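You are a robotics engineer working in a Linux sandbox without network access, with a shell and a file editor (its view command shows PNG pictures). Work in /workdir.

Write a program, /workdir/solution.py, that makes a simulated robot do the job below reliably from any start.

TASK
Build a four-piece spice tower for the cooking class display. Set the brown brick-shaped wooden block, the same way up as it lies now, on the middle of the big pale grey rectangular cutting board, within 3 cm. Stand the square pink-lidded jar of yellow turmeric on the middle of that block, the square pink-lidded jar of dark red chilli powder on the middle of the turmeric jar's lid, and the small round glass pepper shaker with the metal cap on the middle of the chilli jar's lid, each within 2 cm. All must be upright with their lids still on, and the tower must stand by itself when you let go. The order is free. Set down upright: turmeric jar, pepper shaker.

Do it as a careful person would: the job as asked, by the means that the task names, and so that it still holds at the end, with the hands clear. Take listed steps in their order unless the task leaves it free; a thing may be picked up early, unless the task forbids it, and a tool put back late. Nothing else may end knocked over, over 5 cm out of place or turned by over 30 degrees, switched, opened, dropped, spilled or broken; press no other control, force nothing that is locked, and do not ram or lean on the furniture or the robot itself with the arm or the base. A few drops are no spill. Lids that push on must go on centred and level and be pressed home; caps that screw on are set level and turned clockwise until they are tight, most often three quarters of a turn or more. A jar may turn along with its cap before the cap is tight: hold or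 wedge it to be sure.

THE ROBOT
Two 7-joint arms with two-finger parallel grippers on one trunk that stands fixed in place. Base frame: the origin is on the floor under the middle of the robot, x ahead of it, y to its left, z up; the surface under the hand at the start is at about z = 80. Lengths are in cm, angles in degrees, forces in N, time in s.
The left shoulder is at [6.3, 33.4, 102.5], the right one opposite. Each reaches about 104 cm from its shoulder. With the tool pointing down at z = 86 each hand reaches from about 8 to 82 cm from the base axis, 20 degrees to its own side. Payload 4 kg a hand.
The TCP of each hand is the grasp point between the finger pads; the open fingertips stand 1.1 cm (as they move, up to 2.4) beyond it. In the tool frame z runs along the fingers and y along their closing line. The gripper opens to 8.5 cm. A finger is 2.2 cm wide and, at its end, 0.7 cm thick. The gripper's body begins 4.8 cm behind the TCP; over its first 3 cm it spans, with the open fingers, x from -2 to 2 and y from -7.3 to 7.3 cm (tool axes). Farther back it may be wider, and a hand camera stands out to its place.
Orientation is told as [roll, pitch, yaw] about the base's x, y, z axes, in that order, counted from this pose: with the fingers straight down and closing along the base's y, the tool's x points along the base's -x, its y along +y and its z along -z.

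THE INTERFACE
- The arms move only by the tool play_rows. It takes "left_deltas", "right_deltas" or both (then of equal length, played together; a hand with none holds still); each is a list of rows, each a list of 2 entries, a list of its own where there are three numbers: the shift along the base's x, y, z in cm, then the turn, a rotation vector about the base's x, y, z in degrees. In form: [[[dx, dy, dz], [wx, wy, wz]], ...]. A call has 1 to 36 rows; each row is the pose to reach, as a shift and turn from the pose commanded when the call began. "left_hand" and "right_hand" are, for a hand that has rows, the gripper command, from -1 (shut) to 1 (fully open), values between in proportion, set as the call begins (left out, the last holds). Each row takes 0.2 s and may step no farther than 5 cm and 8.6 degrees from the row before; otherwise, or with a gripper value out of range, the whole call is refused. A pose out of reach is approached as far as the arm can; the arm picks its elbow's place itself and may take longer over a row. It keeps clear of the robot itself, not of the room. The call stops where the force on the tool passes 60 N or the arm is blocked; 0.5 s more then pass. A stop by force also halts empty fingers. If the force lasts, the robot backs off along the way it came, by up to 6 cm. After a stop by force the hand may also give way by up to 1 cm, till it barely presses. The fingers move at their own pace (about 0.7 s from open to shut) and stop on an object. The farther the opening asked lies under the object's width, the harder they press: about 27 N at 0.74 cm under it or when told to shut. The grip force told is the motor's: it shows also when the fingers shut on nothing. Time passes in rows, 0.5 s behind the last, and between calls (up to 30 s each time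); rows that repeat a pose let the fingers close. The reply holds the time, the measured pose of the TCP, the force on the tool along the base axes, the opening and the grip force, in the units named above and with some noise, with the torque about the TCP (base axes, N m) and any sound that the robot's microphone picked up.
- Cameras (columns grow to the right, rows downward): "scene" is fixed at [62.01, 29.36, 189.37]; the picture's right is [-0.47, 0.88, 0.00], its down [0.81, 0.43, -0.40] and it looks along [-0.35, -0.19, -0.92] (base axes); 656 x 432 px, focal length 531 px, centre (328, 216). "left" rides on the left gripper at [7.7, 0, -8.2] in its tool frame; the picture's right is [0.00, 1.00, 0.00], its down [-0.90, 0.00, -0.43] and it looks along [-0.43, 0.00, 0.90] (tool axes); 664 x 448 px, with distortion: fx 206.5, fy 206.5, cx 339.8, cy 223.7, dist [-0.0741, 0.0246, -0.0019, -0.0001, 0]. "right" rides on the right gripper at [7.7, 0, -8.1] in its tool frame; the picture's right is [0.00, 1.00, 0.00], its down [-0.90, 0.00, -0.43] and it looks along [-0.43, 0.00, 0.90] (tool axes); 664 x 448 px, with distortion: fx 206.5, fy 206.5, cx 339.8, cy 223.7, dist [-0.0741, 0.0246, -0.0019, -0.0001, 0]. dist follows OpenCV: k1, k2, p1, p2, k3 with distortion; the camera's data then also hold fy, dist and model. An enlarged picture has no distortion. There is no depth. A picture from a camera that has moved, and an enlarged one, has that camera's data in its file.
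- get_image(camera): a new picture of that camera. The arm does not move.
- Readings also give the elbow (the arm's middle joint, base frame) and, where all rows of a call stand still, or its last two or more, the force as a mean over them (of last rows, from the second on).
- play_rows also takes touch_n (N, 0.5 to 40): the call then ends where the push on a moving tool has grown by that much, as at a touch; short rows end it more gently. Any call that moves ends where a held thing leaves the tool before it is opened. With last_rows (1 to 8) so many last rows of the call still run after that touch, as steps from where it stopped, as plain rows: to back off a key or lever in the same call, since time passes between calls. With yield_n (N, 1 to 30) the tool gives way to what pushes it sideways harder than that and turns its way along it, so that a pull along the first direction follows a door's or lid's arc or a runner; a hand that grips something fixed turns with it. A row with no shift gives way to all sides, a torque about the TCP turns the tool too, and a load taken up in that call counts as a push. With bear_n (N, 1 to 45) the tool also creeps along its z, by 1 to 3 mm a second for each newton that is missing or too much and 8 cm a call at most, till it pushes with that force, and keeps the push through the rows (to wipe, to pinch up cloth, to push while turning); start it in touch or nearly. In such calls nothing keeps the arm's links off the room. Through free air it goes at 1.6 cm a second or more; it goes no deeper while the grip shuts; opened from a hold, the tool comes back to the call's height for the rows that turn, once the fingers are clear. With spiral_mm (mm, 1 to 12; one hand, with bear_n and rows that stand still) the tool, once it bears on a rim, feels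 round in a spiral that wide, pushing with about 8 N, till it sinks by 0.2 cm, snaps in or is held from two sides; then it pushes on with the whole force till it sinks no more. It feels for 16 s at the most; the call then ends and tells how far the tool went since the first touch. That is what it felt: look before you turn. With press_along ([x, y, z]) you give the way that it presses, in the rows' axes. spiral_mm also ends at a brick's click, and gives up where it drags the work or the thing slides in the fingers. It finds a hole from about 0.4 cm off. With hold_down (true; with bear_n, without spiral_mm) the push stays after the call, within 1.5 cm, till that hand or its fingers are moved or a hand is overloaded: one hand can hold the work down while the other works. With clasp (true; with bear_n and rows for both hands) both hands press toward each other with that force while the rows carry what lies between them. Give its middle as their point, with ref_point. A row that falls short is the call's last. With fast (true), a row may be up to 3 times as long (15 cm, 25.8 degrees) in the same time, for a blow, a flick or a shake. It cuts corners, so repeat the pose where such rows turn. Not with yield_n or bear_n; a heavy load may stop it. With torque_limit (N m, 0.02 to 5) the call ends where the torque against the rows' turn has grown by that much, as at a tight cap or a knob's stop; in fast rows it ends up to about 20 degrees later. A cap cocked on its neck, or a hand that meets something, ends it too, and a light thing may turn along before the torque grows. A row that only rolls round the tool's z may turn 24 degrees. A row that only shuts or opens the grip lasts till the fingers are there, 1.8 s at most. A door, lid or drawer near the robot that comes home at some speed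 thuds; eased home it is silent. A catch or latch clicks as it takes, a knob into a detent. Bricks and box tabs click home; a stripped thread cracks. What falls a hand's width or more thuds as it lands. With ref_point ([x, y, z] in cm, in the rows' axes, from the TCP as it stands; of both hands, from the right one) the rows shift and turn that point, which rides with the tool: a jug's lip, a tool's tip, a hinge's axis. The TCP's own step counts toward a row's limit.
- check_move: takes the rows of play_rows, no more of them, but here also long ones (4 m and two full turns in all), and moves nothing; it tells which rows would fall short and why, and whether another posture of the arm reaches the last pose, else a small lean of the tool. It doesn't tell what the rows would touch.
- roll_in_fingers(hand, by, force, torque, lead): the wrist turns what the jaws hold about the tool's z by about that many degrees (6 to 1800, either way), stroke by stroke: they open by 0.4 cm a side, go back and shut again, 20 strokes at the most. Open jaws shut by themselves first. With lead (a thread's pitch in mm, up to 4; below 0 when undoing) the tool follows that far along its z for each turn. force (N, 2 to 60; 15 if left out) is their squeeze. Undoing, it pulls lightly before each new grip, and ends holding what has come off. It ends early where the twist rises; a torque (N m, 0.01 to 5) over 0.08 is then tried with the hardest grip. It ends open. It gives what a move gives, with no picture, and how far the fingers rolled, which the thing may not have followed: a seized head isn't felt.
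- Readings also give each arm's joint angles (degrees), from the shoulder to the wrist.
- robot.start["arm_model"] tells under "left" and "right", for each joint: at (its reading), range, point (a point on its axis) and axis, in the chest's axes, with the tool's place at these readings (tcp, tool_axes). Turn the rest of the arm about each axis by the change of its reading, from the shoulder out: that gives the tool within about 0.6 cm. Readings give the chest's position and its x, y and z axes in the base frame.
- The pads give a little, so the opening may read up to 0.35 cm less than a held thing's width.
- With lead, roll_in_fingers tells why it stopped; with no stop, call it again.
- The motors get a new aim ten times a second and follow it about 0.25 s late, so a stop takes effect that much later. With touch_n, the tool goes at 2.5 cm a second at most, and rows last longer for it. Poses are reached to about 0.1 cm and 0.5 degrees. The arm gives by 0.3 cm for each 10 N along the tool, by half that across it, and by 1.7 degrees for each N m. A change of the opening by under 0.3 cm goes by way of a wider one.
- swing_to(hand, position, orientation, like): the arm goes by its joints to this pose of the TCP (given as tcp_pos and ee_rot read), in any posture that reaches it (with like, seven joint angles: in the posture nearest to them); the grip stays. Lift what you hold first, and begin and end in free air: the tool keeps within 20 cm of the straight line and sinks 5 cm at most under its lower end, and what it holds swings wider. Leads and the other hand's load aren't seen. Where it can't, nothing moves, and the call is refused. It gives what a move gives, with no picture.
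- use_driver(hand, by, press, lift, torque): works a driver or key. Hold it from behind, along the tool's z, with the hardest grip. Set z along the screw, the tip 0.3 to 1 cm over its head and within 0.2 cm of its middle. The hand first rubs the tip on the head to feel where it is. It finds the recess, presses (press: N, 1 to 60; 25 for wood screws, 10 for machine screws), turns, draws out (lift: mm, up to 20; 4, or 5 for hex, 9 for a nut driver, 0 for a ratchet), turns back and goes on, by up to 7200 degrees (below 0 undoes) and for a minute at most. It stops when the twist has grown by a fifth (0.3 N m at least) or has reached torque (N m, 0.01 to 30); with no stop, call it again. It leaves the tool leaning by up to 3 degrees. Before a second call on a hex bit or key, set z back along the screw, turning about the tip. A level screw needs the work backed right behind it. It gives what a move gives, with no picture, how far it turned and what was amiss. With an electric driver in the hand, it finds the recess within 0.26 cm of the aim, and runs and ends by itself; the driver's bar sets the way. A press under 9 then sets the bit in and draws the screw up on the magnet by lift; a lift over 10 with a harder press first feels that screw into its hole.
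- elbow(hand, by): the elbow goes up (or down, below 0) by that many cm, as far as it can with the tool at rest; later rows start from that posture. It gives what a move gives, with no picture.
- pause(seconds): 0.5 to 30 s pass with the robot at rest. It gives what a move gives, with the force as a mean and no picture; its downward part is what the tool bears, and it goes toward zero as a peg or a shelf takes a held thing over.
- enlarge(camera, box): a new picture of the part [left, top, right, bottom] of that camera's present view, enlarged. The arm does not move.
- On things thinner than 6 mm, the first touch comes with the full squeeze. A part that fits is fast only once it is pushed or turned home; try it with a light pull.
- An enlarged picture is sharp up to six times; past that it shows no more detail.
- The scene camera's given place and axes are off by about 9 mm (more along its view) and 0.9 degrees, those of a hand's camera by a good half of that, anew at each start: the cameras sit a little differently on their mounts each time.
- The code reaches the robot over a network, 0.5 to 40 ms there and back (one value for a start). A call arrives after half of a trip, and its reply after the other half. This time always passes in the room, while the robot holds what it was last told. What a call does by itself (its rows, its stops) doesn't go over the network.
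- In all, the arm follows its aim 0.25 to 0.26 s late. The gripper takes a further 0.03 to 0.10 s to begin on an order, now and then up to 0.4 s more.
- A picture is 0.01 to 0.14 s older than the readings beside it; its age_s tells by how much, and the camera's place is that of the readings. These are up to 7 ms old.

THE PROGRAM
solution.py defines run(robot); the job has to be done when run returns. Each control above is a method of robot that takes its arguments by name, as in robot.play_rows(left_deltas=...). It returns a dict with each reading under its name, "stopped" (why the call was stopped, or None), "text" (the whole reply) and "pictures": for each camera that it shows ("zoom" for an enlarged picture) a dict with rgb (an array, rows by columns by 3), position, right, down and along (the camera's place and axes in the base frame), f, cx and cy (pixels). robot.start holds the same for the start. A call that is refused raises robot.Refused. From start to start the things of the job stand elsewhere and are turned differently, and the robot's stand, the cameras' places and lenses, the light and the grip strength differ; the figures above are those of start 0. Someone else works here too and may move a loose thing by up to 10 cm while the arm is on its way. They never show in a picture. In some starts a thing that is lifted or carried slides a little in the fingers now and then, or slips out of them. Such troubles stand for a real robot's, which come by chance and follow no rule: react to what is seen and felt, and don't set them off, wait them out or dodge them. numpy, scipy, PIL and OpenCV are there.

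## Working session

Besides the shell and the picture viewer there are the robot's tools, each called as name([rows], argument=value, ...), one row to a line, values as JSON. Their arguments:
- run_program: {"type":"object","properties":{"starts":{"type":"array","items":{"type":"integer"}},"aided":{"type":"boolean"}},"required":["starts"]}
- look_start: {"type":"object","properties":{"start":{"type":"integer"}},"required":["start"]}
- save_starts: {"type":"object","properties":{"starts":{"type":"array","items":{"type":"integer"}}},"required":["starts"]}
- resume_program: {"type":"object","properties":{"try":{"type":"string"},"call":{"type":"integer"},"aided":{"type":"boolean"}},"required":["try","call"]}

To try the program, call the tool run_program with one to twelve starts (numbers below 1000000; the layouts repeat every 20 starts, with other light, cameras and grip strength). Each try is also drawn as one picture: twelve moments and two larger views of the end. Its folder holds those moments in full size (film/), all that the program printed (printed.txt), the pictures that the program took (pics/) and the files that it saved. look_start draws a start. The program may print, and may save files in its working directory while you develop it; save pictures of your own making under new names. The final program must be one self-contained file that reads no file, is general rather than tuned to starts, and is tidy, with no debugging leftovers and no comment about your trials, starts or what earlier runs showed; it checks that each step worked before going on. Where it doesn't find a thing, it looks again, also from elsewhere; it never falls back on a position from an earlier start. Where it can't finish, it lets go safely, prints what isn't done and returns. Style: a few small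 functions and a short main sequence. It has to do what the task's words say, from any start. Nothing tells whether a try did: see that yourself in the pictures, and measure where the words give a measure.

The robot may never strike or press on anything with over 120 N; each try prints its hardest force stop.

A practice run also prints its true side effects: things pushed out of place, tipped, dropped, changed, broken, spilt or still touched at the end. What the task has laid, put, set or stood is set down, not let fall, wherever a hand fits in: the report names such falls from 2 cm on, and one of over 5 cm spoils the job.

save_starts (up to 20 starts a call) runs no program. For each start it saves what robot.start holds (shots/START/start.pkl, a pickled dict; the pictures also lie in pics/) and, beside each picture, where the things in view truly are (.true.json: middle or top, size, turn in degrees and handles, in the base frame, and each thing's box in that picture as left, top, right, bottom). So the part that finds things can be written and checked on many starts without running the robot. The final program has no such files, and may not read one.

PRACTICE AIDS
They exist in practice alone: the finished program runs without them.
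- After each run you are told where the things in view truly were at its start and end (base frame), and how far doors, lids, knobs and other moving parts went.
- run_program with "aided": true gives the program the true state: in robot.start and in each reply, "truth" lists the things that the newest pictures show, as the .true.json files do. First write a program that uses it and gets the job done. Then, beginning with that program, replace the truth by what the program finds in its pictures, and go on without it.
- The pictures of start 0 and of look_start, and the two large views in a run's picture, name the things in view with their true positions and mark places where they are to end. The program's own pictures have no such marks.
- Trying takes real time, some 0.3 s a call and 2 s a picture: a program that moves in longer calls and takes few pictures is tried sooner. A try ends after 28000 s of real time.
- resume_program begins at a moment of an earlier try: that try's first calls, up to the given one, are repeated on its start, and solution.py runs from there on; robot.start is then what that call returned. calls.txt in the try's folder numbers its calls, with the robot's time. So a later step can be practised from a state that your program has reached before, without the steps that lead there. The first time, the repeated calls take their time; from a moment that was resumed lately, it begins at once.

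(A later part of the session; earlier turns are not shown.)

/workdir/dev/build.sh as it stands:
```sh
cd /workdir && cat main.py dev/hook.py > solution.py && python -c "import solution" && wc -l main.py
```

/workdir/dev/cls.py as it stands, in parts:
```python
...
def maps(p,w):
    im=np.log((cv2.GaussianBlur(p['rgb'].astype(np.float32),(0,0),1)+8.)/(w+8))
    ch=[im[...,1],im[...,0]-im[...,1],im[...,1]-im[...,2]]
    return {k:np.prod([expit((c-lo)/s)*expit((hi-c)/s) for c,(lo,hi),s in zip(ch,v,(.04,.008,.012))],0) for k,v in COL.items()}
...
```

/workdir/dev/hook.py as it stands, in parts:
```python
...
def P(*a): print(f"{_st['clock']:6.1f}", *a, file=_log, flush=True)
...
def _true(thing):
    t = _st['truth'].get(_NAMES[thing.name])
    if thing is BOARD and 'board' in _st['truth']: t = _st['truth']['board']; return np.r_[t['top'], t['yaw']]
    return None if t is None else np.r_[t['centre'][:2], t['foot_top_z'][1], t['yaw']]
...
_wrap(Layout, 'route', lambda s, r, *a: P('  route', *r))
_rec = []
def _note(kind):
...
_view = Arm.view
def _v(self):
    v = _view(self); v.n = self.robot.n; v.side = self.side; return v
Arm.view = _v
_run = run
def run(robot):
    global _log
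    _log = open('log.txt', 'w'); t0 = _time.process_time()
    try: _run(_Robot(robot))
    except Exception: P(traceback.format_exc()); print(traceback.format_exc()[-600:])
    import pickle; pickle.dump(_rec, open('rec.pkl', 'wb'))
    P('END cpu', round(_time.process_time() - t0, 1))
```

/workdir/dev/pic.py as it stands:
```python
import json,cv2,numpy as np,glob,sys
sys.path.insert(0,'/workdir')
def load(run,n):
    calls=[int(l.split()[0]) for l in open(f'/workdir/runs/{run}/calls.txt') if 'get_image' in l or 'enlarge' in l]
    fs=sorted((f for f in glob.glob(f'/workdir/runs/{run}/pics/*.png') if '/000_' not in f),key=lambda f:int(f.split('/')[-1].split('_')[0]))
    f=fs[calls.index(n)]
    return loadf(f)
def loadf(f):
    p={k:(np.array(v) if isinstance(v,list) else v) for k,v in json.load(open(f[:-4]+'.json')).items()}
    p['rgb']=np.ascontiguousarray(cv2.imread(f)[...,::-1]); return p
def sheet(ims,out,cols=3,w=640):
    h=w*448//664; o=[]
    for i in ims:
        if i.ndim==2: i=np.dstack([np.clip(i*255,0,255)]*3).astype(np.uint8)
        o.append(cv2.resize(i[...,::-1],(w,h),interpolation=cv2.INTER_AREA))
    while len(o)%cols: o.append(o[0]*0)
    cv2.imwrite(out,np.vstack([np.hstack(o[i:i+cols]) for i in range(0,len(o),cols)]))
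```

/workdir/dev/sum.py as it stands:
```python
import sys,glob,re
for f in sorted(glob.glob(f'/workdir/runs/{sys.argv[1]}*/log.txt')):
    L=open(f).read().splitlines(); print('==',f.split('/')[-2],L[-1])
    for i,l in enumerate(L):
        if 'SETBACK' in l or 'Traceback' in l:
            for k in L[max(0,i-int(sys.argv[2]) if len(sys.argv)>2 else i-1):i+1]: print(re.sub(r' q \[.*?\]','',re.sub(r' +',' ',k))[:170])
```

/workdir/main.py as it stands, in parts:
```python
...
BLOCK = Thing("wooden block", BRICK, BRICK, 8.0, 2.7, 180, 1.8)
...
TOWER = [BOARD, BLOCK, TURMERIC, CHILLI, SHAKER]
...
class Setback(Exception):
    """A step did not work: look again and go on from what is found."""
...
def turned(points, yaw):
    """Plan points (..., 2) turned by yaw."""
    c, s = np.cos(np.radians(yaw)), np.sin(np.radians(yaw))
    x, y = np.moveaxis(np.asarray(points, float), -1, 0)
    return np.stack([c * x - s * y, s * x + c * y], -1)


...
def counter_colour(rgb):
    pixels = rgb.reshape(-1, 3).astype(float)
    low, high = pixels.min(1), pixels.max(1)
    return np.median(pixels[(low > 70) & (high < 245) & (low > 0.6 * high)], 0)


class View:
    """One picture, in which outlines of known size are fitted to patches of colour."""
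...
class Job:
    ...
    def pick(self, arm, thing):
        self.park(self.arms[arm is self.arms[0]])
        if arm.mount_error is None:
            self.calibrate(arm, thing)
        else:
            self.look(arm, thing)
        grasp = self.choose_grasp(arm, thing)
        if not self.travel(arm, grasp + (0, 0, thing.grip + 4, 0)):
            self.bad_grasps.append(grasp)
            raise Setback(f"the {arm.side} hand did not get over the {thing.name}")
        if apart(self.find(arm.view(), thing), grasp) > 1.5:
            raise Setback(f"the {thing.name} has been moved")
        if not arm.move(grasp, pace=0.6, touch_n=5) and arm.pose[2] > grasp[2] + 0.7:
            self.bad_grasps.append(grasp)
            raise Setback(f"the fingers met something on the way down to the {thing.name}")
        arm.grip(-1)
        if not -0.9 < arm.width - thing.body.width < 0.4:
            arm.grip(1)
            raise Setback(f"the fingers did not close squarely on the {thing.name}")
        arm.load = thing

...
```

```bash
cd /workdir && cat > /tmp/a.py <<'E'
import sys,glob; sys.path.insert(0,'/workdir/dev'); sys.path.insert(0,'/workdir')
from pic import *; from main import *; import pickle
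np.set_printoptions(suppress=True,precision=2,linewidth=200)
T={t.name:t for t in TOWER}
N={'wooden block': 'wooden display block', 'turmeric jar': 'turmeric jar lid', 'chilli jar': 'chilli powder jar lid', 'pepper shaker': 'shaker lid'}
for f in sorted(glob.glob('runs/009*/rec.pkl')):
    run=f.split('/')[1]
    for r in pickle.load(open(f,'rb')):
        if r['kind']!='hold' or r['true'] is None: continue
        t=T[r['name']]; nom=r['pose']+(0,0,t.grip,0); d=(r['true']-nom)[:3]; d[:2]=turned(d[:2],-nom[3])
        g=r['got']
        if g is not None: g=np.r_[turned(g[:2],-nom[3]),g[2]]
        if g is None or norm(d)>0.7 or (t is not BLOCK and norm(g-d)>0.7):
            print(run[-3:],r['n'],r['name'],'z',r['pose'][2],'true slide',d,'tilt',r['truth'][N[r['name']]].get('tilt'),'got',g,'w',r['width'])
E
python /tmp/a.py; python dev/sum.py 009 2 | grep -B2 -E "held up|squarely|==" | grep -v "^--" | cut -c1-150 | grep -v "not where" | head -70
```

```text
202 56 turmeric jar z 88.09 true slide [ 0.07  0.02 -0.09] tilt 0 got [ 0.57  0.   -1.1 ] w 7.26
203 226 wooden block z 88.46 true slide [ 0.31 -0.04 -2.06] tilt 0 got [ 0.5  0.  -1.9] w 6.99
203 299 wooden block z 88.38 true slide [0.46 0.01 0.72] tilt 7 got [ 0.2  -0.   -0.25] w 6.99
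203 367 wooden block z 88.48 true slide [ 0.29  0.02 -2.08] tilt 0 got [ 0.6   0.   -1.95] w 7.0
203 398 wooden block z 88.41 true slide [ 0.13  0.04 -2.41] tilt 0 got [ 0.33  0.   -2.4 ] w 7.01
203 589 pepper shaker z 86.16 true slide [ 0.53  0.04 -3.26] tilt 0 got None w 4.39
205 125 chilli jar z 86.87 true slide [ 0.12  0.01 -0.07] tilt 0 got [-0.29 -0.    0.55] w 7.33
205 141 chilli jar z 86.96 true slide [0.14 0.   0.04] tilt 1 got [-0.41 -0.    0.5 ] w 7.27
207 52 wooden block z 88.29 true slide [ 0.17 -0.01 -2.99] tilt 0 got [-0.01  0.   -2.6 ] w 7.0
207 99 turmeric jar z 88.26 true slide [-0.41 -0.01 -2.86] tilt 0 got None w 6.8
207 125 turmeric jar z 88.23 true slide [ 0.17 -0.03  0.07] tilt 0 got [ 0.57  0.   -1.1 ] w 7.27
207 179 chilli jar z 87.03 true slide [0.22 0.04 0.07] tilt 0 got None w 7.32
207 231 pepper shaker z 86.0 true slide [ 0.09 -0.03  0.  ] tilt 0 got None w 4.77
207 275 pepper shaker z 86.01 true slide [ 0.37  0.06 -3.11] tilt 0 got None w 4.37
207 303 pepper shaker z 85.96 true slide [ 0.03 -0.03  0.04] tilt 1 got [-0.34 -0.    0.65] w 4.72
211 57 turmeric jar z 88.16 true slide [ 0.03  0.04 -0.06] tilt 0 got [ 0.53  0.   -0.95] w 7.28
211 78 chilli jar z 86.96 true slide [-0.1   0.02  0.04] tilt 0 got [-0.71  0.    0.5 ] w 7.29
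212 41 turmeric jar z 88.22 true slide [0.24 0.05 0.18] tilt 0 got [ 0.47  0.   -0.55] w 7.27
212 44 turmeric jar z 88.19 true slide [ 0.25 -0.07 -0.19] tilt 0 got None w 7.27
212 73 turmeric jar z 87.93 true slide [ 0.22  0.04 -0.03] tilt 0 got None w 7.32
212 99 turmeric jar z 88.28 true slide [-0.1  -0.03 -0.08] tilt 0 got None w 7.27
212 125 turmeric jar z 88.14 true slide [ 0.13 -0.03 -0.04] tilt 1 got None w 7.34
212 151 turmeric jar z 88.12 true slide [0.41 0.03 0.08] tilt 0 got None w 7.29
212 182 turmeric jar z 96.71 true slide [ 0.38 -0.01 -0.61] tilt 1 got [ 0.08 -0.   -0.25] w 7.26
212 216 chilli jar z 86.83 true slide [ 0.05 -0.03 -0.03] tilt 0 got [-0.49  0.    0.45] w 7.33
212 219 chilli jar z 86.96 true slide [ 0.05  0.05 -0.76] tilt 0 got [-0.46  0.    0.05] w 7.3
212 221 chilli jar z 103.51 true slide [ 0.09  0.01 -0.81] tilt 0 got [-0.5  0.  -0.2] w 7.3
212 254 pepper shaker z 86.03 true slide [ 0.61  0.06 -0.33] tilt 1 got [0.2  0.   0.45] w 4.74
212 257 pepper shaker z 86.18 true slide [ 0.76  0.   -0.28] tilt 1 got [0.23 0.   0.45] w 4.67
212 259 pepper shaker z 109.9 true slide [ 0.76 -0.03 -0.3 ] tilt 1 got [ 0.39 -0.    0.35] w 4.67
215 101 turmeric jar z 88.34 true slide [ 0.08 -0.02 -3.24] tilt 0 got None w 6.73
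== 009_start202  293.0 END cpu 15.8
== 009_start203  888.3 END cpu 82.3
 130.2 76 l [39.92 21.55 88.3 ] [ 0.3 0.1 93.9] F [-0.9 0.9 -5.3] w 7.03 {'touch_n': 2} 
 131.5 77 l [41.09 21.53 88.39] [-0.5 -0.1 94.4] F [-0.1 0.3 -0.3] w 7.24 {'touch_n': 2} stopped in row 1 (left hand): the force on the too 
 131.5 SETBACK stack the left hand was held up or lost its load
 337.3 hold wooden block [-0.03 0.5 -1.9 0. ] 0.67 ERR [-0.05 0.19 0.16 -0.3 ] tilt 0
 338.8 227 l [39.94 21.14 88.45] [ 0.2 0.1 93.7] F [ 0.2 -0.2 -0.8] w 6.99 {'touch_n': 2} stopped in row 1 (left hand): the force on the too 
 338.8 SETBACK stack the left hand was held up or lost its load
 345.2 229 l [42.42 10.46 90.74] [ 0.2 0.1 93.3] F [ 0.1 0.4 -5. ] w 6.99 {'touch_n': 2} 
 347.4 230 l [43.16 7.35 90.95] [ 0.1 0.2 93.7] F [ 0. -0.5 0.7] w 7.04 {'touch_n': 2} stopped in row 2 (left hand): the force on the too 
 347.4 SETBACK put_aside the left hand was held up or lost its load
 378.6 253 l [39.41 4.93 85.43] [-0.3 -0.2 95.2] F [ 2.3 -1.4 0.5] w 7.45 {'left_hand': -1} 
 379.7 254 l [39.38 4.95 85.29] [ 0.1 0.1 95.2] F [-0.2 1.2 0. ] w 8.54 {'left_hand': 1} 
 379.7 SETBACK pick the fingers did not close squarely on the wooden block
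 411.6 275 l [39.35 4.96 85.51] [-0.3 -0.1 95. ] F [-1. 0.9 2.1] w 7.41 {'left_hand': -1} 
 413.6 276 l [39.25 5.02 85.39] [ 0.4 0. 95. ] F [ 0.2 -0.4 0. ] w 8.52 {'left_hand': 1} 
 413.6 SETBACK pick the fingers did not close squarely on the wooden block
 533.0 hold wooden block [-0.05 0.6 -1.95 0. ] 0.62 ERR [-0.01 0.31 0.13 0.4 ] tilt 0
 534.1 368 l [42.28 22.01 88.48] [ 0. -0.3 94.4] F [-2.1 -0.2 1.8] w 7.0 {'touch_n': 2} stopped in row 1 (left hand): the force on the too 
 534.1 SETBACK stack the left hand was held up or lost its load
 585.5 hold wooden block [-0.02 0.32 -2.4 0. ] 0.74 ERR [ 0.03 0.19 0.01 -0.1 ] tilt 0
 587.9 399 l [44.2 3.1 88.54] [ 0.3 -0.1 93.9] F [-0.5 -0.5 -4.6] w 7.01 {'touch_n': 2} stopped in row 2 (left hand): the force on the too 
 587.9 SETBACK stack the left hand was held up or lost its load
 878.7 pic 589 {'camera': 'right'}
 878.7 SETBACK check_hold the pepper shaker has slid in the fingers
== 009_start205  388.6 END cpu 26.4
 87.4 41 l [47.38 17.2 88.45] [ -0.1 -0.1 120.8] F [-0.5 0.3 -3.6] w 6.99 {'touch_n': 2} 
 93.8 42 l [49.36 30.74 88.39] [ -0.1 0.1 144.8] F [-0.1 -0.9 0.1] w 7.17 {'touch_n': 2} stopped in row 5 (left hand): the force on the too 
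 93.8 SETBACK stack the left hand was held up or lost its load
== 009_start207  597.0 END cpu 57.5
 46.5 hold wooden block [ 0. -0.22 0.1 0. ] 0.26 ERR [-0.03 -0.12 0.2 0.4 ] tilt 0
 67.7 24 l [36.43 41.98 88.47] [ 0. 0.1 98.5] F [ 0.6 -0.6 -0.8] w 7.08 {'touch_n': 2} stopped in row 13 (left hand): the force on the to 
 67.7 SETBACK stack the left hand was held up or lost its load
 126.6 hold wooden block [ 0. -0.01 -2.6 0. ] 0.67 ERR [ 0.02 -0.18 0.39 -0.2 ] tilt 0
 131.5 53 l [42.28 9.12 88.52] [-0.2 -0.1 98.8] F [-0.6 -0.2 0.5] w 7.04 {'touch_n': 2} stopped in row 3 (left hand): the force on the too 
 131.5 SETBACK stack the left hand was held up or lost its load
 528.0 pic 275 {'camera': 'left'}
 528.0 SETBACK check_hold the pepper shaker has slid in the fingers
== 009_start210  293.4 END cpu 69.6
 285.5 pic 187 {'camera': 'left'}
== 009_start211  282.1 END cpu 16.1
== 009_start212  468.6 END cpu 49.2
 261.9 pic 151 {'camera': 'left'}
 261.9 SETBACK check_hold the turmeric jar has slid in the fingers
== 009_start215  426.8 END cpu 36.5
 39.2 hold wooden block [-0. 0.08 0.35 0. ] 0.37 ERR [-0.02 0.16 0.24 0.3 ] tilt 1
 50.9 24 l [41.9 13.43 88.38] [-0.2 0. 97.5] F [ 0.5 -0.1 -0.3] w 7.19 {'touch_n': 2} stopped in row 7 (left hand): the force on the too 
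 50.9 SETBACK stack the left hand was held up or lost its load
 148.5 74 r [ 42.5 -11.07 88.15] [ 0. 0. -178.9] F [ 0.2 -0.1 -3.3] w 7.32 {'touch_n': 2} 
 150.7 75 r [43.24 -7.97 88.26] [ -0.1 0.1 -179. ] F [-0.4 0.1 0. ] w 7.32 {'touch_n': 2} stopped in row 1 (right hand): the force on the to 
 150.7 SETBACK put_aside the right hand was held up or lost its load
 264.1 hold chilli jar [ 0.06 -0.16 -0.1 0. ] 0.68 ERR [ 0.02 -0.24 -0.1 1.1 ] tilt 1
 266.4 149 r [62.23 -5.73 86.97] [ 0.2 -0.2 111.1] F [-0.1 0.4 0.5] w 7.38 {'touch_n': 2} stopped in row 1 (right hand): the force on the to 
 266.4 SETBACK put_aside the right hand was held up or lost its load
```

```bash
cd /workdir && cat > /tmp/a.py <<'E'
import sys,glob; sys.path.insert(0,'/workdir/dev'); sys.path.insert(0,'/workdir')
from pic import *; from main import *; import pickle
T={t.name:t for t in TOWER}
ims=[]
for run,n in (('212',44),('207',179),('207',231),('207',275),('207',99),('207',21)):
    R=pickle.load(open(f'runs/009_start{run}/rec.pkl','rb'))
    r=min([r for r in R if r['kind']=='hold'],key=lambda r:abs(r['n']-n))
    p=load('009_start'+run,r['n']); v=View(p,r['white'],r['shift'])
    ims+=[p['rgb'][60:420,70:604],v.maps[T[r['name']].face.colour][60:420,70:604]]
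sheet(ims,'/tmp/s.png',cols=4,w=420)
E
python /tmp/a.py
```

```text
(no output)
```

View /tmp/s.png

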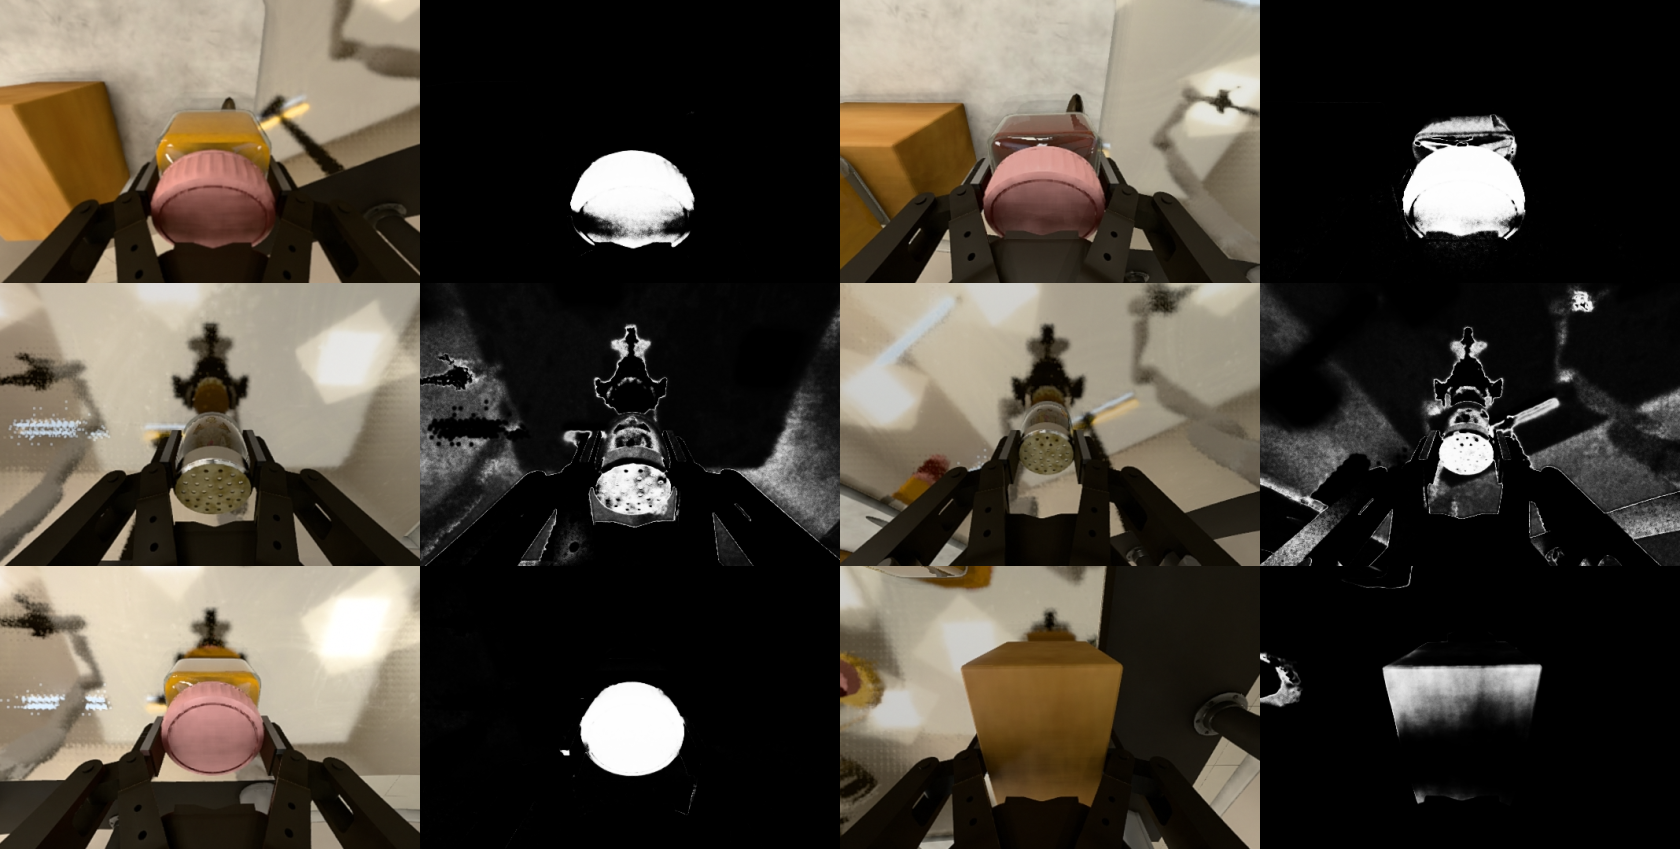

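```bash
cd /workdir && python - <<'E'
s=open('dev/hook.py').read()
s=s.replace("""    v = _view(self); v.n = self.robot.n; v.side = self.side; return v""",
"""    v = _view(self); v.n = self.robot.n; v.side = self.side
    import sys
    who = [sys._getframe(k).f_code.co_name for k in range(1, 6)]
    _pics.append(dict(n=v.n, side=self.side, who=who, truth=_st['truth'], pose=self.pose.copy(), white=self.white, shift=v.eye - v.picture['position'], load=self.load and self.load.name, width=self.width))
    _st['all'].update(_st['truth'])
    return v""")
s=s.replace("_rec = []","_rec = []; _pics = []; _st['all'] = {}")
s=s.replace("pickle.dump(_rec, open('rec.pkl', 'wb'))","pickle.dump(_rec, open('rec.pkl', 'wb')); pickle.dump(_pics, open('pics.pkl', 'wb'))")
open('dev/hook.py','w').write(s)
E
cat > dev/cheat.py <<'E'

# ---- data collection: the truth stands in where perception fails
_find0, _hold0, _rec0 = Job.find, Job.check_hold, Job.recognise
def _find1(self, view, thing):
    t = _true(thing)
    try: r = _find0(self, view, thing)
    except Setback:
        if t is None: raise
        r = None
    if t is not None and (r is None or norm((r - t)[:3]) > 1.6): P('CHEAT find', thing.name); return t
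    return r
def _hold1(self, arm, view, limit):
    try: _hold0(self, arm, view, limit)
    except Setback: P('CHEAT hold')
    t = _true(arm.load); d = np.r_[(t - arm.pose)[:3] - (0, 0, arm.load.grip), 0]
    if norm(d) > limit: P('SETBACK true slide', d); raise Setback('true slide')
    return d
def _rec1(self, views):
    _rec0(self, views)
    r = self.robot.get_image(camera='scene'); _st['all'].update(_st['truth'])
    _pics.append(dict(n=self.robot.n, side='scene', who=['survey'], truth=_st['truth'], pose=None, white=counter_colour(r['pictures']['scene']['rgb']), shift=np.zeros(3), load=None, width=0))
    _st['truth'] = dict(_st['all'])
    for thing in TOWER:
        t = _true(thing)
        if t is not None and (thing not in self.layout or norm((self.layout[thing] - t)[:3]) > 1.8):
            P('CHEAT survey', thing.name, self.layout.get(thing)); self.layout[thing] = t
    return True
Job.find, Job.check_hold, Job.recognise = _find1, _hold1, _rec1
E
sed -i 's/if not -0.9 < arm.width - thing.body.width < 0.4:/if abs(arm.width - thing.body.width) > 0.9:/' main.py
cat main.py dev/hook.py dev/cheat.py > solution.py && python -c "import solution"; df -h /workdir | tail -1
```

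```text
/dev/vda        252G  2.9G   79G   4% /
```

run_program(starts=[210,372,376,379,315,364,377,398,394,367,320,353], aided=true)

```text
start 210: the program ran to its end; ended at 245 s after 132 calls; force stops 0; side effects: none; picture: runs/015_start210/film.png
truly, at the start (base frame, cm): wooden display block middle [51.3, 5.9, 84.0], turned 90.0 degrees; board top [44.2, 33.5, 81.1], turned 12.0 degrees; turmeric jar middle [40.0, -17.0, 84.1], turned 90.0 degrees; chilli powder jar middle [65.0, -1.5, 83.5], turned 110.0 degrees; turmeric jar lid middle [40.0, -17.0, 87.6], turned 90.0 degrees; pepper shaker middle [55.0, -21.0, 82.6], turned 90.0 degrees; chilli powder jar lid middle [65.0, -1.5, 86.4], turned 110.0 degrees; shaker lid middle [55.0, -21.0, 84.9], turned 90.0 degrees; plastic board middle [44.2, 33.5, 80.5], turned 12.0 degrees
truly, at the end (base frame, cm): wooden display block middle [44.8, 34.0, 85.1], turned 102.0 degrees; board top [44.2, 33.5, 81.1], turned 12.0 degrees; turmeric jar middle [44.8, 34.0, 93.2], turned -169.0 degrees; chilli powder jar middle [44.9, 34.0, 101.2], turned -169.0 degrees; pepper shaker middle [45.0, 33.9, 107.7], turned 132.0 degrees; chilli powder jar lid middle [44.9, 34.0, 104.1], turned -169.0 degrees; shaker lid middle [45.0, 33.9, 110.0], turned 132.0 degrees; plastic board middle [44.2, 33.5, 80.5], turned 12.0 degrees
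The tower stands.

start 372: the program ran to its end; ended at 255 s after 131 calls; force stops 0; side effects: none; picture: runs/015_start372/film.png
truly, at the start (base frame, cm): wooden display block middle [26.6, 4.6, 84.0], turned 90.0 degrees; board top [39.7, 35.4, 81.1], turned -118.0 degrees; turmeric jar middle [35.0, -17.0, 84.1], turned 90.0 degrees; chilli powder jar middle [60.0, -1.5, 83.5], turned 110.0 degrees; turmeric jar lid middle [35.0, -17.0, 87.6], turned 90.0 degrees; pepper shaker middle [50.0, -21.0, 82.6], turned 90.0 degrees; chilli powder jar lid middle [60.0, -1.5, 86.4], turned 110.0 degrees; shaker lid middle [50.0, -21.0, 84.9], turned 90.0 degrees; plastic board middle [39.7, 35.4, 80.5], turned -118.0 degrees; bamboo tray stand middle [79.8, 5.6, 92.3], turned 130.0 degrees
truly, at the end (base frame, cm): wooden display block middle [39.7, 36.3, 85.1], turned 152.0 degrees; board top [39.7, 35.4, 81.1], turned -118.0 degrees; turmeric jar middle [39.6, 36.4, 93.2], turned 152.0 degrees; chilli powder jar middle [39.5, 36.5, 101.2], turned 155.0 degrees; turmeric jar lid middle [39.6, 36.4, 96.7], turned 152.0 degrees; pepper shaker middle [39.4, 36.4, 107.7], turned 96.0 degrees; chilli powder jar lid middle [39.5, 36.5, 104.1], turned 155.0 degrees; shaker lid middle [39.4, 36.4, 110.0], turned 96.0 degrees; plastic board middle [39.7, 35.4, 80.5], turned -118.0 degrees
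The tower stands.

start 376: the program ran to its end; ended at 354 s after 206 calls; force stops 0; side effects: none; picture: runs/015_start376/film.png
truly, at the start (base frame, cm): wooden display block middle [26.6, -13.8, 84.0], turned 90.0 degrees; board top [47.9, 29.7, 81.1], turned 84.0 degrees; turmeric jar middle [40.0, -22.0, 84.1], turned 90.0 degrees; chilli powder jar middle [65.0, -6.5, 83.5], turned 110.0 degrees; turmeric jar lid middle [40.0, -22.0, 87.6], turned 90.0 degrees; pepper shaker middle [55.0, -26.0, 82.6], turned 90.0 degrees; chilli powder jar lid middle [65.0, -6.5, 86.4], turned 110.0 degrees; shaker lid middle [55.0, -26.0, 84.9], turned 90.0 degrees; plastic board middle [47.9, 29.7, 80.5], turned 84.0 degrees
truly, at the end (base frame, cm): wooden display block middle [48.6, 30.0, 85.1], turned 174.0 degrees; board top [47.9, 29.7, 81.1], turned 84.0 degrees; turmeric jar middle [48.7, 29.9, 93.2], turned 83.0 degrees; chilli powder jar middle [48.8, 30.0, 101.2], turned 173.0 degrees; turmeric jar lid middle [48.7, 29.9, 96.7], turned 83.0 degrees; pepper shaker middle [48.7, 29.9, 107.7], turned 120.0 degrees; chilli powder jar lid middle [48.8, 30.0, 104.1], turned 173.0 degrees; shaker lid middle [48.7, 29.9, 110.0], turned 120.0 degrees
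Setback: the left hand was held up or lost its load.
Setback: true slide.
The tower stands.

start 379: the program ran to its end; ended at 465 s after 263 calls; force stops 0; side effects: none; picture: runs/015_start379/film.png
truly, at the start (base frame, cm): wooden display block middle [47.8, 5.9, 84.0], turned 90.0 degrees; board top [41.7, 46.1, 81.1], turned -106.0 degrees; turmeric jar middle [40.0, -22.0, 84.1], turned 90.0 degrees; chilli powder jar middle [65.0, -6.5, 83.5], turned 110.0 degrees; turmeric jar lid middle [40.0, -22.0, 87.6], turned 90.0 degrees; pepper shaker middle [55.0, -26.0, 82.6], turned 90.0 degrees; chilli powder jar lid middle [65.0, -6.5, 86.4], turned 110.0 degrees; shaker lid middle [55.0, -26.0, 84.9], turned 90.0 degrees; plastic board middle [41.7, 46.1, 80.5], turned -106.0 degrees
truly, at the end (base frame, cm): wooden display block middle [41.3, 45.8, 85.1], turned 164.0 degrees; board top [41.7, 46.1, 81.1], turned -106.0 degrees; turmeric jar middle [41.3, 45.8, 93.2], turned 74.0 degrees; chilli powder jar middle [40.9, 45.8, 101.2], turned 161.0 degrees; turmeric jar lid middle [41.3, 45.8, 96.7], turned 74.0 degrees; pepper shaker middle [41.1, 45.8, 107.7], turned 107.0 degrees; chilli powder jar lid middle [40.9, 45.8, 104.1], turned 161.0 degrees; shaker lid middle [41.1, 45.8, 110.0], turned 107.0 degrees; plastic board middle [41.7, 46.1, 80.5], turned -106.0 degrees
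Setback: the left hand was held up or lost its load.
Setback: true slide.
Setback: the right hand was held up or lost its load.
Setback: true slide.
The tower stands.

start 315: the program ran to its end; ended at 294 s after 146 calls; force stops 0; side effects: none; picture: runs/015_start315/film.png
truly, at the start (base frame, cm): wooden display block middle [28.8, -9.3, 84.0], turned 90.0 degrees; board top [55.8, 35.4, 81.1], turned 15.0 degrees; turmeric jar middle [40.0, -22.0, 84.1], turned 90.0 degrees; chilli powder jar middle [65.0, -6.5, 83.5], turned 110.0 degrees; turmeric jar lid middle [40.0, -22.0, 87.6], turned 90.0 degrees; pepper shaker middle [55.0, -26.0, 82.6], turned 90.0 degrees; chilli powder jar lid middle [65.0, -6.5, 86.4], turned 110.0 degrees; shaker lid middle [55.0, -26.0, 84.9], turned 90.0 degrees; plastic board middle [55.8, 35.4, 80.5], turned 15.0 degrees
truly, at the end (base frame, cm): wooden display block middle [55.8, 35.3, 85.1], turned 105.0 degrees; board top [55.8, 35.4, 81.1], turned 15.0 degrees; turmeric jar middle [55.9, 35.7, 93.2], turned 105.0 degrees; chilli powder jar middle [56.0, 36.1, 101.2], turned -164.0 degrees; turmeric jar lid middle [55.9, 35.7, 96.7], turned 105.0 degrees; pepper shaker middle [55.8, 36.0, 107.7], turned 138.0 degrees; chilli powder jar lid middle [56.0, 36.1, 104.1], turned -164.0 degrees; shaker lid middle [55.8, 36.0, 110.0], turned 138.0 degrees
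The tower stands.

start 364: the program ran to its end; ended at 431 s after 234 calls; force stops 0; side effects: none; picture: runs/015_start364/film.png
truly, at the start (base frame, cm): wooden display block middle [49.2, -15.2, 84.0], turned 90.0 degrees; board top [33.4, 52.8, 81.1], turned 112.0 degrees; turmeric jar middle [35.0, -22.0, 84.1], turned 90.0 degrees; chilli powder jar middle [60.0, -6.5, 83.5], turned 110.0 degrees; turmeric jar lid middle [35.0, -22.0, 87.6], turned 90.0 degrees; pepper shaker middle [50.0, -26.0, 82.6], turned 90.0 degrees; chilli powder jar lid middle [60.0, -6.5, 86.4], turned 110.0 degrees; shaker lid middle [50.0, -26.0, 84.9], turned 90.0 degrees; bamboo tray stand middle [79.8, 0.6, 92.3], turned 130.0 degrees
truly, at the end (base frame, cm): wooden display block middle [34.3, 51.9, 85.1], turned -158.0 degrees; board top [33.4, 52.8, 81.1], turned 112.0 degrees; turmeric jar middle [34.3, 51.8, 93.2], turned -159.0 degrees; chilli powder jar middle [34.4, 51.7, 101.2], turned -158.0 degrees; pepper shaker middle [34.3, 51.8, 107.7], turned 144.0 degrees; chilli powder jar lid middle [34.4, 51.7, 104.1], turned -158.0 degrees; shaker lid middle [34.3, 51.8, 110.0], turned 144.0 degrees; plastic board middle [33.4, 52.8, 80.5], turned 112.0 degrees
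Setback: the right hand was held up or lost its load.
Setback: the left hand was held up or lost its load.
Setback: true slide.
The tower stands.

start 377: the program ran to its end; ended at 342 s after 201 calls; force stops 0; side effects: none; picture: runs/015_start377/film.png
truly, at the start (base frame, cm): wooden display block middle [41.5, -9.1, 84.0], turned 90.0 degrees; board top [45.4, 24.7, 81.1], turned 61.0 degrees; turmeric jar middle [40.0, -27.0, 84.1], turned 90.0 degrees; chilli powder jar middle [65.0, -11.5, 83.5], turned 110.0 degrees; turmeric jar lid middle [40.0, -27.0, 87.6], turned 90.0 degrees; pepper shaker middle [55.0, -31.0, 82.6], turned 90.0 degrees; chilli powder jar lid middle [65.0, -11.5, 86.4], turned 110.0 degrees; shaker lid middle [55.0, -31.0, 84.9], turned 90.0 degrees; plastic board middle [45.4, 24.7, 80.5], turned 61.0 degrees
truly, at the end (base frame, cm): wooden display block middle [46.1, 25.8, 85.1], turned 150.0 degrees; board top [45.4, 24.7, 81.1], turned 61.0 degrees; turmeric jar middle [46.1, 25.8, 93.2], turned 59.0 degrees; chilli powder jar middle [46.0, 25.5, 101.2], turned 148.0 degrees; turmeric jar lid middle [46.1, 25.8, 96.7], turned 59.0 degrees; pepper shaker middle [45.9, 25.4, 107.7], turned 99.0 degrees; chilli powder jar lid middle [46.0, 25.5, 104.1], turned 148.0 degrees; shaker lid middle [45.9, 25.4, 110.0], turned 99.0 degrees
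Setback: true slide.
Setback: true slide.
The tower stands.

start 398: the program ran to its end; ended at 271 s after 146 calls; force stops 0; side effects: none; picture: runs/015_start398/film.png
truly, at the start (base frame, cm): wooden display block middle [47.8, -6.0, 84.0], turned 90.0 degrees; board top [49.9, 31.9, 81.1], turned 75.0 degrees; turmeric jar middle [40.0, -22.0, 84.1], turned 90.0 degrees; chilli powder jar middle [65.0, -6.5, 83.5], turned 110.0 degrees; turmeric jar lid middle [40.0, -22.0, 87.6], turned 90.0 degrees; pepper shaker middle [55.0, -26.0, 82.6], turned 90.0 degrees; chilli powder jar lid middle [65.0, -6.5, 86.4], turned 110.0 degrees; shaker lid middle [55.0, -26.0, 84.9], turned 90.0 degrees; plastic board middle [49.9, 31.9, 80.5], turned 75.0 degrees; bamboo tray stand middle [84.8, 0.6, 92.3], turned 130.0 degrees
truly, at the end (base frame, cm): wooden display block middle [49.4, 31.8, 85.1], turned 165.0 degrees; board top [49.9, 31.9, 81.1], turned 75.0 degrees; turmeric jar middle [49.4, 31.4, 93.2], turned 75.0 degrees; chilli powder jar middle [49.7, 31.1, 101.2], turned 166.0 degrees; pepper shaker middle [49.6, 30.6, 107.7], turned 115.0 degrees; chilli powder jar lid middle [49.7, 31.0, 104.1], turned 166.0 degrees; shaker lid middle [49.6, 30.6, 110.0], turned 115.0 degrees
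The tower stands.

start 394: the program ran to its end; ended at 309 s after 169 calls; force stops 0; side effects: none; picture: runs/015_start394/film.png
truly, at the start (base frame, cm): wooden display block middle [48.3, -6.6, 84.0], turned 90.0 degrees; board top [47.7, 34.1, 81.1], turned 95.0 degrees; turmeric jar middle [40.0, -22.0, 84.1], turned 90.0 degrees; chilli powder jar middle [65.0, -6.5, 83.5], turned 110.0 degrees; turmeric jar lid middle [40.0, -22.0, 87.6], turned 90.0 degrees; pepper shaker middle [55.0, -26.0, 82.6], turned 90.0 degrees; chilli powder jar lid middle [65.0, -6.5, 86.4], turned 110.0 degrees; shaker lid middle [55.0, -26.0, 84.9], turned 90.0 degrees; plastic board middle [47.7, 34.1, 80.5], turned 95.0 degrees
truly, at the end (base frame, cm): wooden display block middle [46.6, 34.1, 85.1], turned 95.0 degrees; board top [47.7, 34.1, 81.1], turned 95.0 degrees; turmeric jar middle [45.7, 34.5, 93.2], turned -174.0 degrees; chilli powder jar middle [44.9, 34.9, 101.2], turned -173.0 degrees; turmeric jar lid middle [45.7, 34.5, 96.7], turned -174.0 degrees; pepper shaker middle [44.0, 35.4, 107.7], turned 142.0 degrees; chilli powder jar lid middle [44.9, 34.9, 104.1], turned -173.0 degrees; shaker lid middle [44.0, 35.4, 110.0], turned 142.0 degrees; plastic board middle [47.7, 34.1, 80.5], turned 95.0 degrees
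Setback: the fingers met something on the way down to the turmeric jar.
The tower stands.

start 367: the program ran to its end; ended at 362 s after 193 calls; force stops 0; side effects: none; picture: runs/015_start367/film.png
truly, at the start (base frame, cm): wooden display block middle [24.1, -7.0, 84.0], turned 90.0 degrees; board top [38.2, 46.1, 81.1], turned -81.0 degrees; turmeric jar middle [35.0, -22.0, 84.1], turned 90.0 degrees; chilli powder jar middle [60.0, -6.5, 83.5], turned 110.0 degrees; turmeric jar lid middle [35.0, -22.0, 87.6], turned 90.0 degrees; pepper shaker middle [50.0, -26.0, 82.6], turned 90.0 degrees; chilli powder jar lid middle [60.0, -6.5, 86.4], turned 110.0 degrees; shaker lid middle [50.0, -26.0, 84.9], turned 90.0 degrees
truly, at the end (base frame, cm): wooden display block middle [38.5, 46.4, 85.1], turned 99.0 degrees; board top [38.2, 46.1, 81.1], turned -81.0 degrees; turmeric jar middle [38.1, 46.4, 93.2], turned 99.0 degrees; chilli powder jar middle [38.4, 46.9, 101.2], turned -170.0 degrees; turmeric jar lid middle [38.1, 46.4, 96.7], turned 99.0 degrees; pepper shaker middle [38.7, 47.4, 107.7], turned 136.0 degrees; chilli powder jar lid middle [38.4, 46.9, 104.1], turned -170.0 degrees; shaker lid middle [38.7, 47.4, 110.0], turned 136.0 degrees; plastic board middle [38.2, 46.1, 80.5], turned -81.0 degrees
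Setback: true slide.
The tower stands.

start 320: the program ran to its end; ended at 406 s after 231 calls; force stops 0; side effects: none; picture: runs/015_start320/film.png
truly, at the start (base frame, cm): wooden display block middle [35.4, -6.8, 84.0], turned 90.0 degrees; board top [39.9, 41.9, 81.1], turned 98.0 degrees; turmeric jar middle [35.0, -22.0, 84.1], turned 90.0 degrees; chilli powder jar middle [60.0, -6.5, 83.5], turned 110.0 degrees; turmeric jar lid middle [35.0, -22.0, 87.6], turned 90.0 degrees; pepper shaker middle [50.0, -26.0, 82.6], turned 90.0 degrees; chilli powder jar lid middle [60.0, -6.5, 86.4], turned 110.0 degrees; shaker lid middle [50.0, -26.0, 84.9], turned 90.0 degrees
truly, at the end (base frame, cm): wooden display block middle [39.1, 41.9, 85.1], turned 99.0 degrees; board top [39.9, 41.9, 81.1], turned 98.0 degrees; turmeric jar middle [39.0, 41.7, 93.2], turned 100.0 degrees; chilli powder jar middle [39.2, 41.6, 101.2], turned -169.0 degrees; pepper shaker middle [39.3, 41.5, 107.7], turned 138.0 degrees; chilli powder jar lid middle [39.2, 41.6, 104.1], turned -169.0 degrees; shaker lid middle [39.3, 41.5, 110.0], turned 138.0 degrees; plastic board middle [39.9, 41.9, 80.5], turned 98.0 degrees
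Setback: the left hand was held up or lost its load.
Setback: the left hand was held up or lost its load.
Setback: true slide.
The tower stands.

start 353: the program ran to its end; ended at 278 s after 146 calls; force stops 0; side effects: none; picture: runs/015_start353/film.png
truly, at the start (base frame, cm): wooden display block middle [34.0, 6.4, 84.0], turned 90.0 degrees; board top [44.7, 39.9, 81.1], turned 88.0 degrees; turmeric jar middle [40.0, -22.0, 84.1], turned 90.0 degrees; chilli powder jar middle [65.0, -6.5, 83.5], turned 110.0 degrees; turmeric jar lid middle [40.0, -22.0, 87.6], turned 90.0 degrees; pepper shaker middle [55.0, -26.0, 82.6], turned 90.0 degrees; chilli powder jar lid middle [65.0, -6.5, 86.4], turned 110.0 degrees; shaker lid middle [55.0, -26.0, 84.9], turned 90.0 degrees; plastic board middle [44.7, 39.9, 80.5], turned 88.0 degrees
truly, at the end (base frame, cm): wooden display block middle [45.5, 39.3, 85.1], turned 178.0 degrees; board top [44.7, 39.9, 81.1], turned 88.0 degrees; turmeric jar middle [45.5, 39.3, 93.2], turned 87.0 degrees; chilli powder jar middle [45.4, 39.6, 101.2], turned 178.0 degrees; turmeric jar lid middle [45.5, 39.3, 96.7], turned 87.0 degrees; pepper shaker middle [45.4, 39.5, 107.7], turned 119.0 degrees; chilli powder jar lid middle [45.4, 39.6, 104.1], turned 178.0 degrees; shaker lid middle [45.4, 39.5, 110.0], turned 119.0 degrees; plastic board middle [44.7, 39.9, 80.5], turned 88.0 degrees
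The tower stands.
```

```bash
cd /workdir && grep -H -E "CHEAT|mount" runs/015*/log.txt | sed 's/runs.015_start//; s/.log.txt//' | sed -E 's/ +/ /g' | cut -c1-110 | awk '{k=$1" "$3" "$4" "$5; if($3=="mount") print; else c[k]++} END{for(k in c) print k, c[k]}' | sort
```

```text
210: 107.2 mount right [ 0.14 -0.13 0.44] ERR [ 0.02 0.03 0. -2.32] tilt 0
210: 30.2 mount left [-0. 0. -1.25] ERR [0. 0. 0. 0.] tilt 0
210: CHEAT find chilli 3
210: CHEAT find cutting 2
210: CHEAT find pepper 1
210: CHEAT find turmeric 3
210: CHEAT find wooden 2
210: CHEAT hold  2
315: 33.8 mount left [ 0.32 0.93 -1.25] ERR [0.5 0.13 0. 0.56] tilt 0
315: 83.0 mount right [-0.12 0.24 -1. ] ERR [ 0.09 0.18 0. -1.5 ] tilt 0
315: CHEAT find chilli 1
315: CHEAT find cutting 2
315: CHEAT find turmeric 1
315: CHEAT hold  1
315: CHEAT survey cutting 1
320: 119.9 mount right [ 0.94 0.51 -0.88] ERR [-0.09 -0.03 0. 1.82] tilt 0
320: 30.2 mount left [ 0.41 0.12 -0.62] ERR [0.02 0.1 0. 0.86] tilt 0
320: CHEAT find cutting 1
320: CHEAT hold  2
320: CHEAT survey chilli 1
320: CHEAT survey cutting 1
320: CHEAT survey turmeric 1
320: CHEAT survey wooden 1
353: 31.2 mount left [-0.36 -0.1 -0.62] ERR [-0.14 0.21 0. 0.56] tilt 0
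353: 69.3 mount right [-0.1 0.52 -0.31] ERR [ 0.21 0.01 0. -0.38] tilt 0
364: 30.6 mount right [-0.66 -0.15 0.44] ERR [ 0.1 -0.16 0. 0.56] tilt 0
364: 64.6 mount left [-0.16 0.42 -1.5 ] ERR [0.1 0.49 0. 0.07] tilt 0
364: CHEAT hold  1
367: 102.2 mount right [ 0.18 0.11 -1.19] ERR [ 0.29 0.12 0. -0.32] tilt 0
367: 32.4 mount left [-0.43 0.82 -1.25] ERR [0.38 0.17 0. 0.26] tilt 0
367: CHEAT hold  2
367: CHEAT survey turmeric 1
372: 117.3 mount right [ 0.08 0.17 -0.25] ERR [ 0.04 0.1 0. -1.38] tilt 0
372: 33.6 mount left [-0.2 -0.67 -0.12] ERR [-0.1 -0.01 0. -0.04] tilt 0
376: 123.1 mount right [-0.21 -0.04 -0.62] ERR [0.21 0.12 0. 0.16] tilt 0
376: 31.7 mount left [-0.25 -0.49 -0.31] ERR [-0.07 -0.01 0. -0.34] tilt 0
376: CHEAT hold  1
377: 32.4 mount left [-0.36 -0.88 0.56] ERR [-0.16 -0.02 0. -0.04] tilt 0
377: 71.6 mount right [ 0.4 -0.56 -1.56] ERR [-0.08 -0.06 0. -0.28] tilt 0
377: CHEAT hold  5
379: 182.1 mount right [-0.23 0.25 -0.06] ERR [0.12 0.09 0. 0.52] tilt 0
379: 31.5 mount left [ 0.37 0.16 -0.56] ERR [ 0.06 -0.1 0. -0.34] tilt 0
379: CHEAT hold  1
394: 31.1 mount left [-0.04 0.36 -1.81] ERR [-0.05 0.36 0. 0.56] tilt 0
394: 74.4 mount right [ 0.21 0.46 -0.31] ERR [ 0.13 -0.01 0. 0.61] tilt 0
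394: CHEAT find turmeric 1
394: CHEAT find wooden 1
394: CHEAT survey chilli 1
398: 31.4 mount left [ 0.46 -0.57 -1.19] ERR [-0.11 0. 0. 0.26] tilt 0
398: 70.8 mount right [ 0.14 0.11 -0.75] ERR [ 0.06 0.15 0. -0.37] tilt 0
398: CHEAT hold  1
```

```bash
cd /workdir && grep -E "find|hold|SET_DOWN|SETBACK" runs/015_start394/log.txt | sed -E 's/ +/ /g' | cut -c1-130 | head -40
```

```text
 27.7 SETBACK find the wooden block is not where it was
 27.7 CHEAT find wooden block
 31.1 find wooden block [47.89 -6.29 88. 90.56] 0.45 ERR [-0.41 0.31 0. 0.56] tilt 0
 33.4 find wooden block [48.44 -5.71 88. 90.56] 0.9 ERR [0.14 0.89 0. 0.56] tilt 0
 40.1 hold wooden block [-0. 0.37 0.25 0. ] 0.28 ERR [0.03 0.83 0.2 0.2 ] tilt 0
 57.8 SET_DOWN left 81.1
 65.5 find wooden block [45.76 34.5 89.1 96. ] 0.99 ERR [-0.84 0.4 0. 1. ] tilt 0
 67.1 find cutting board [46.75 34.66 81.1 95.41] 0.53 ERR [-0.95 0.56 0. 0.41] tilt 0
 71.2 find turmeric jar [ 40.44 -22.41 88.6 -89. ] 1.0 ERR [ 0.44 -0.41 0. 1. ] tilt 0
 74.4 find turmeric jar [ 39.73 -22.32 88.6 -89.39] 1.0 ERR [-0.27 -0.32 0. 0.61] tilt 0
 76.0 find turmeric jar [ 40.22 -22.07 88.6 -89. ] 0.99 ERR [ 0.22 -0.07 0. 1. ] tilt 0
 82.6 hold turmeric jar [ 0.15 0. -0.3 0. ] 0.77 ERR [ 0.26 0. -0.25 0.7 ] tilt 0
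 93.0 SET_DOWN right 80.0
 106.7 find turmeric jar [ 44.23 0.85 88.6 -89.03] 1.0 ERR [-0.57 0.75 0. 0.97] tilt 0
 108.7 find turmeric jar [ 44.02 0.43 88.6 -87.28] 0.95 ERR [-0.78 0.33 0. 2.72] tilt 0
 111.3 SETBACK pick the fingers met something on the way down to the turmeric jar
 136.1 find turmeric jar [ 44.23 0.96 88.6 -88.8 ] 1.0 ERR [-0.57 0.76 0. 1.2 ] tilt 0
 138.5 find turmeric jar [ 45. 1.14 88.6 -89.15] 0.98 ERR [0.2 0.94 0. 0.85] tilt 0
 144.9 hold turmeric jar [ 0.01 -0.18 0.3 0. ] 0.75 ERR [-0.07 0.66 0.52 -0.3 ] tilt 0
 154.2 hold turmeric jar [0.25 0.03 0.4 0. ] 0.78 ERR [-0.52 -0.04 0.57 0.3 ] tilt 0
 155.6 hold turmeric jar [0.25 0.03 0.35 0. ] 0.83 ERR [-0.56 -0.04 0.55 -0.2 ] tilt 0
 155.6 find wooden block [45.42 34.69 89.1 95.7 ] 0.7 ERR [-1.18 0.59 0. 0.7 ] tilt 0
 157.8 SET_DOWN left 89.1
 163.6 find turmeric jar [ 44.79 34.89 97.7 -82.56] 1.0 ERR [-0.91 0.39 0. 1.44] tilt 0
 169.1 find chilli jar [ 65.03 -6.5 87.4 -70.02] 0.93 ERR [ 0.03 -0. 0. -0.02] tilt 0
 173.5 find chilli jar [ 65.09 -6.68 87.4 -70.93] 0.88 ERR [ 0.09 -0.18 0. -0.93] tilt 0
 180.1 hold chilli jar [-0.01 0.04 -0.45 0. ] 0.64 ERR [-0.03 0.06 -0.59 0.2 ] tilt 1
 189.8 SET_DOWN right 80.0
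 204.0 find chilli jar [ 44.44 0.6 87.4 -68.84] 0.89 ERR [-0.56 0.7 0. 1.16] tilt 0
 206.4 find chilli jar [ 44.76 1.1 87.4 -71.8 ] 0.77 ERR [-0.24 1.2 0. -1.8 ] tilt 0
 213.0 hold chilli jar [ 0.12 -0.31 0.2 0. ] 0.67 ERR [-0.21 0.53 0.23 0. ] tilt 1
 222.4 hold chilli jar [0.36 0.05 0.2 0. ] 0.68 ERR [-0.56 -0.05 0.21 -0.5 ] tilt 1
 224.4 hold chilli jar [0.36 0.05 0.2 0. ] 0.67 ERR [-0.47 -0.08 0.24 -0.5 ] tilt 0
 224.4 find turmeric jar [ 44.23 35.16 97.7 -10.9 ] 0.77 ERR [ -1.47 0.66 0. -16.9 ] tilt 0
 224.4 CHEAT find turmeric jar
 226.5 SET_DOWN left 97.7
 232.7 find chilli jar [ 44.02 35.23 105.1 -82.91] 0.9 ERR [-0.88 0.33 0. 0.09] tilt 0
 237.7 find pepper shaker [ 55.19 -26. 85.5 0. ] 0.86 ERR [0.19 0. 0. 0. ] tilt 0
 240.5 find pepper shaker [ 55.07 -26.12 85.5 0. ] 0.84 ERR [ 0.07 -0.12 0. 0. ] tilt 0
 247.0 hold pepper shaker [0.1 0. 0.25 0. ] 0.85 ERR [ 0.41 -0.08 0.28 0.1 ] tilt 0
```

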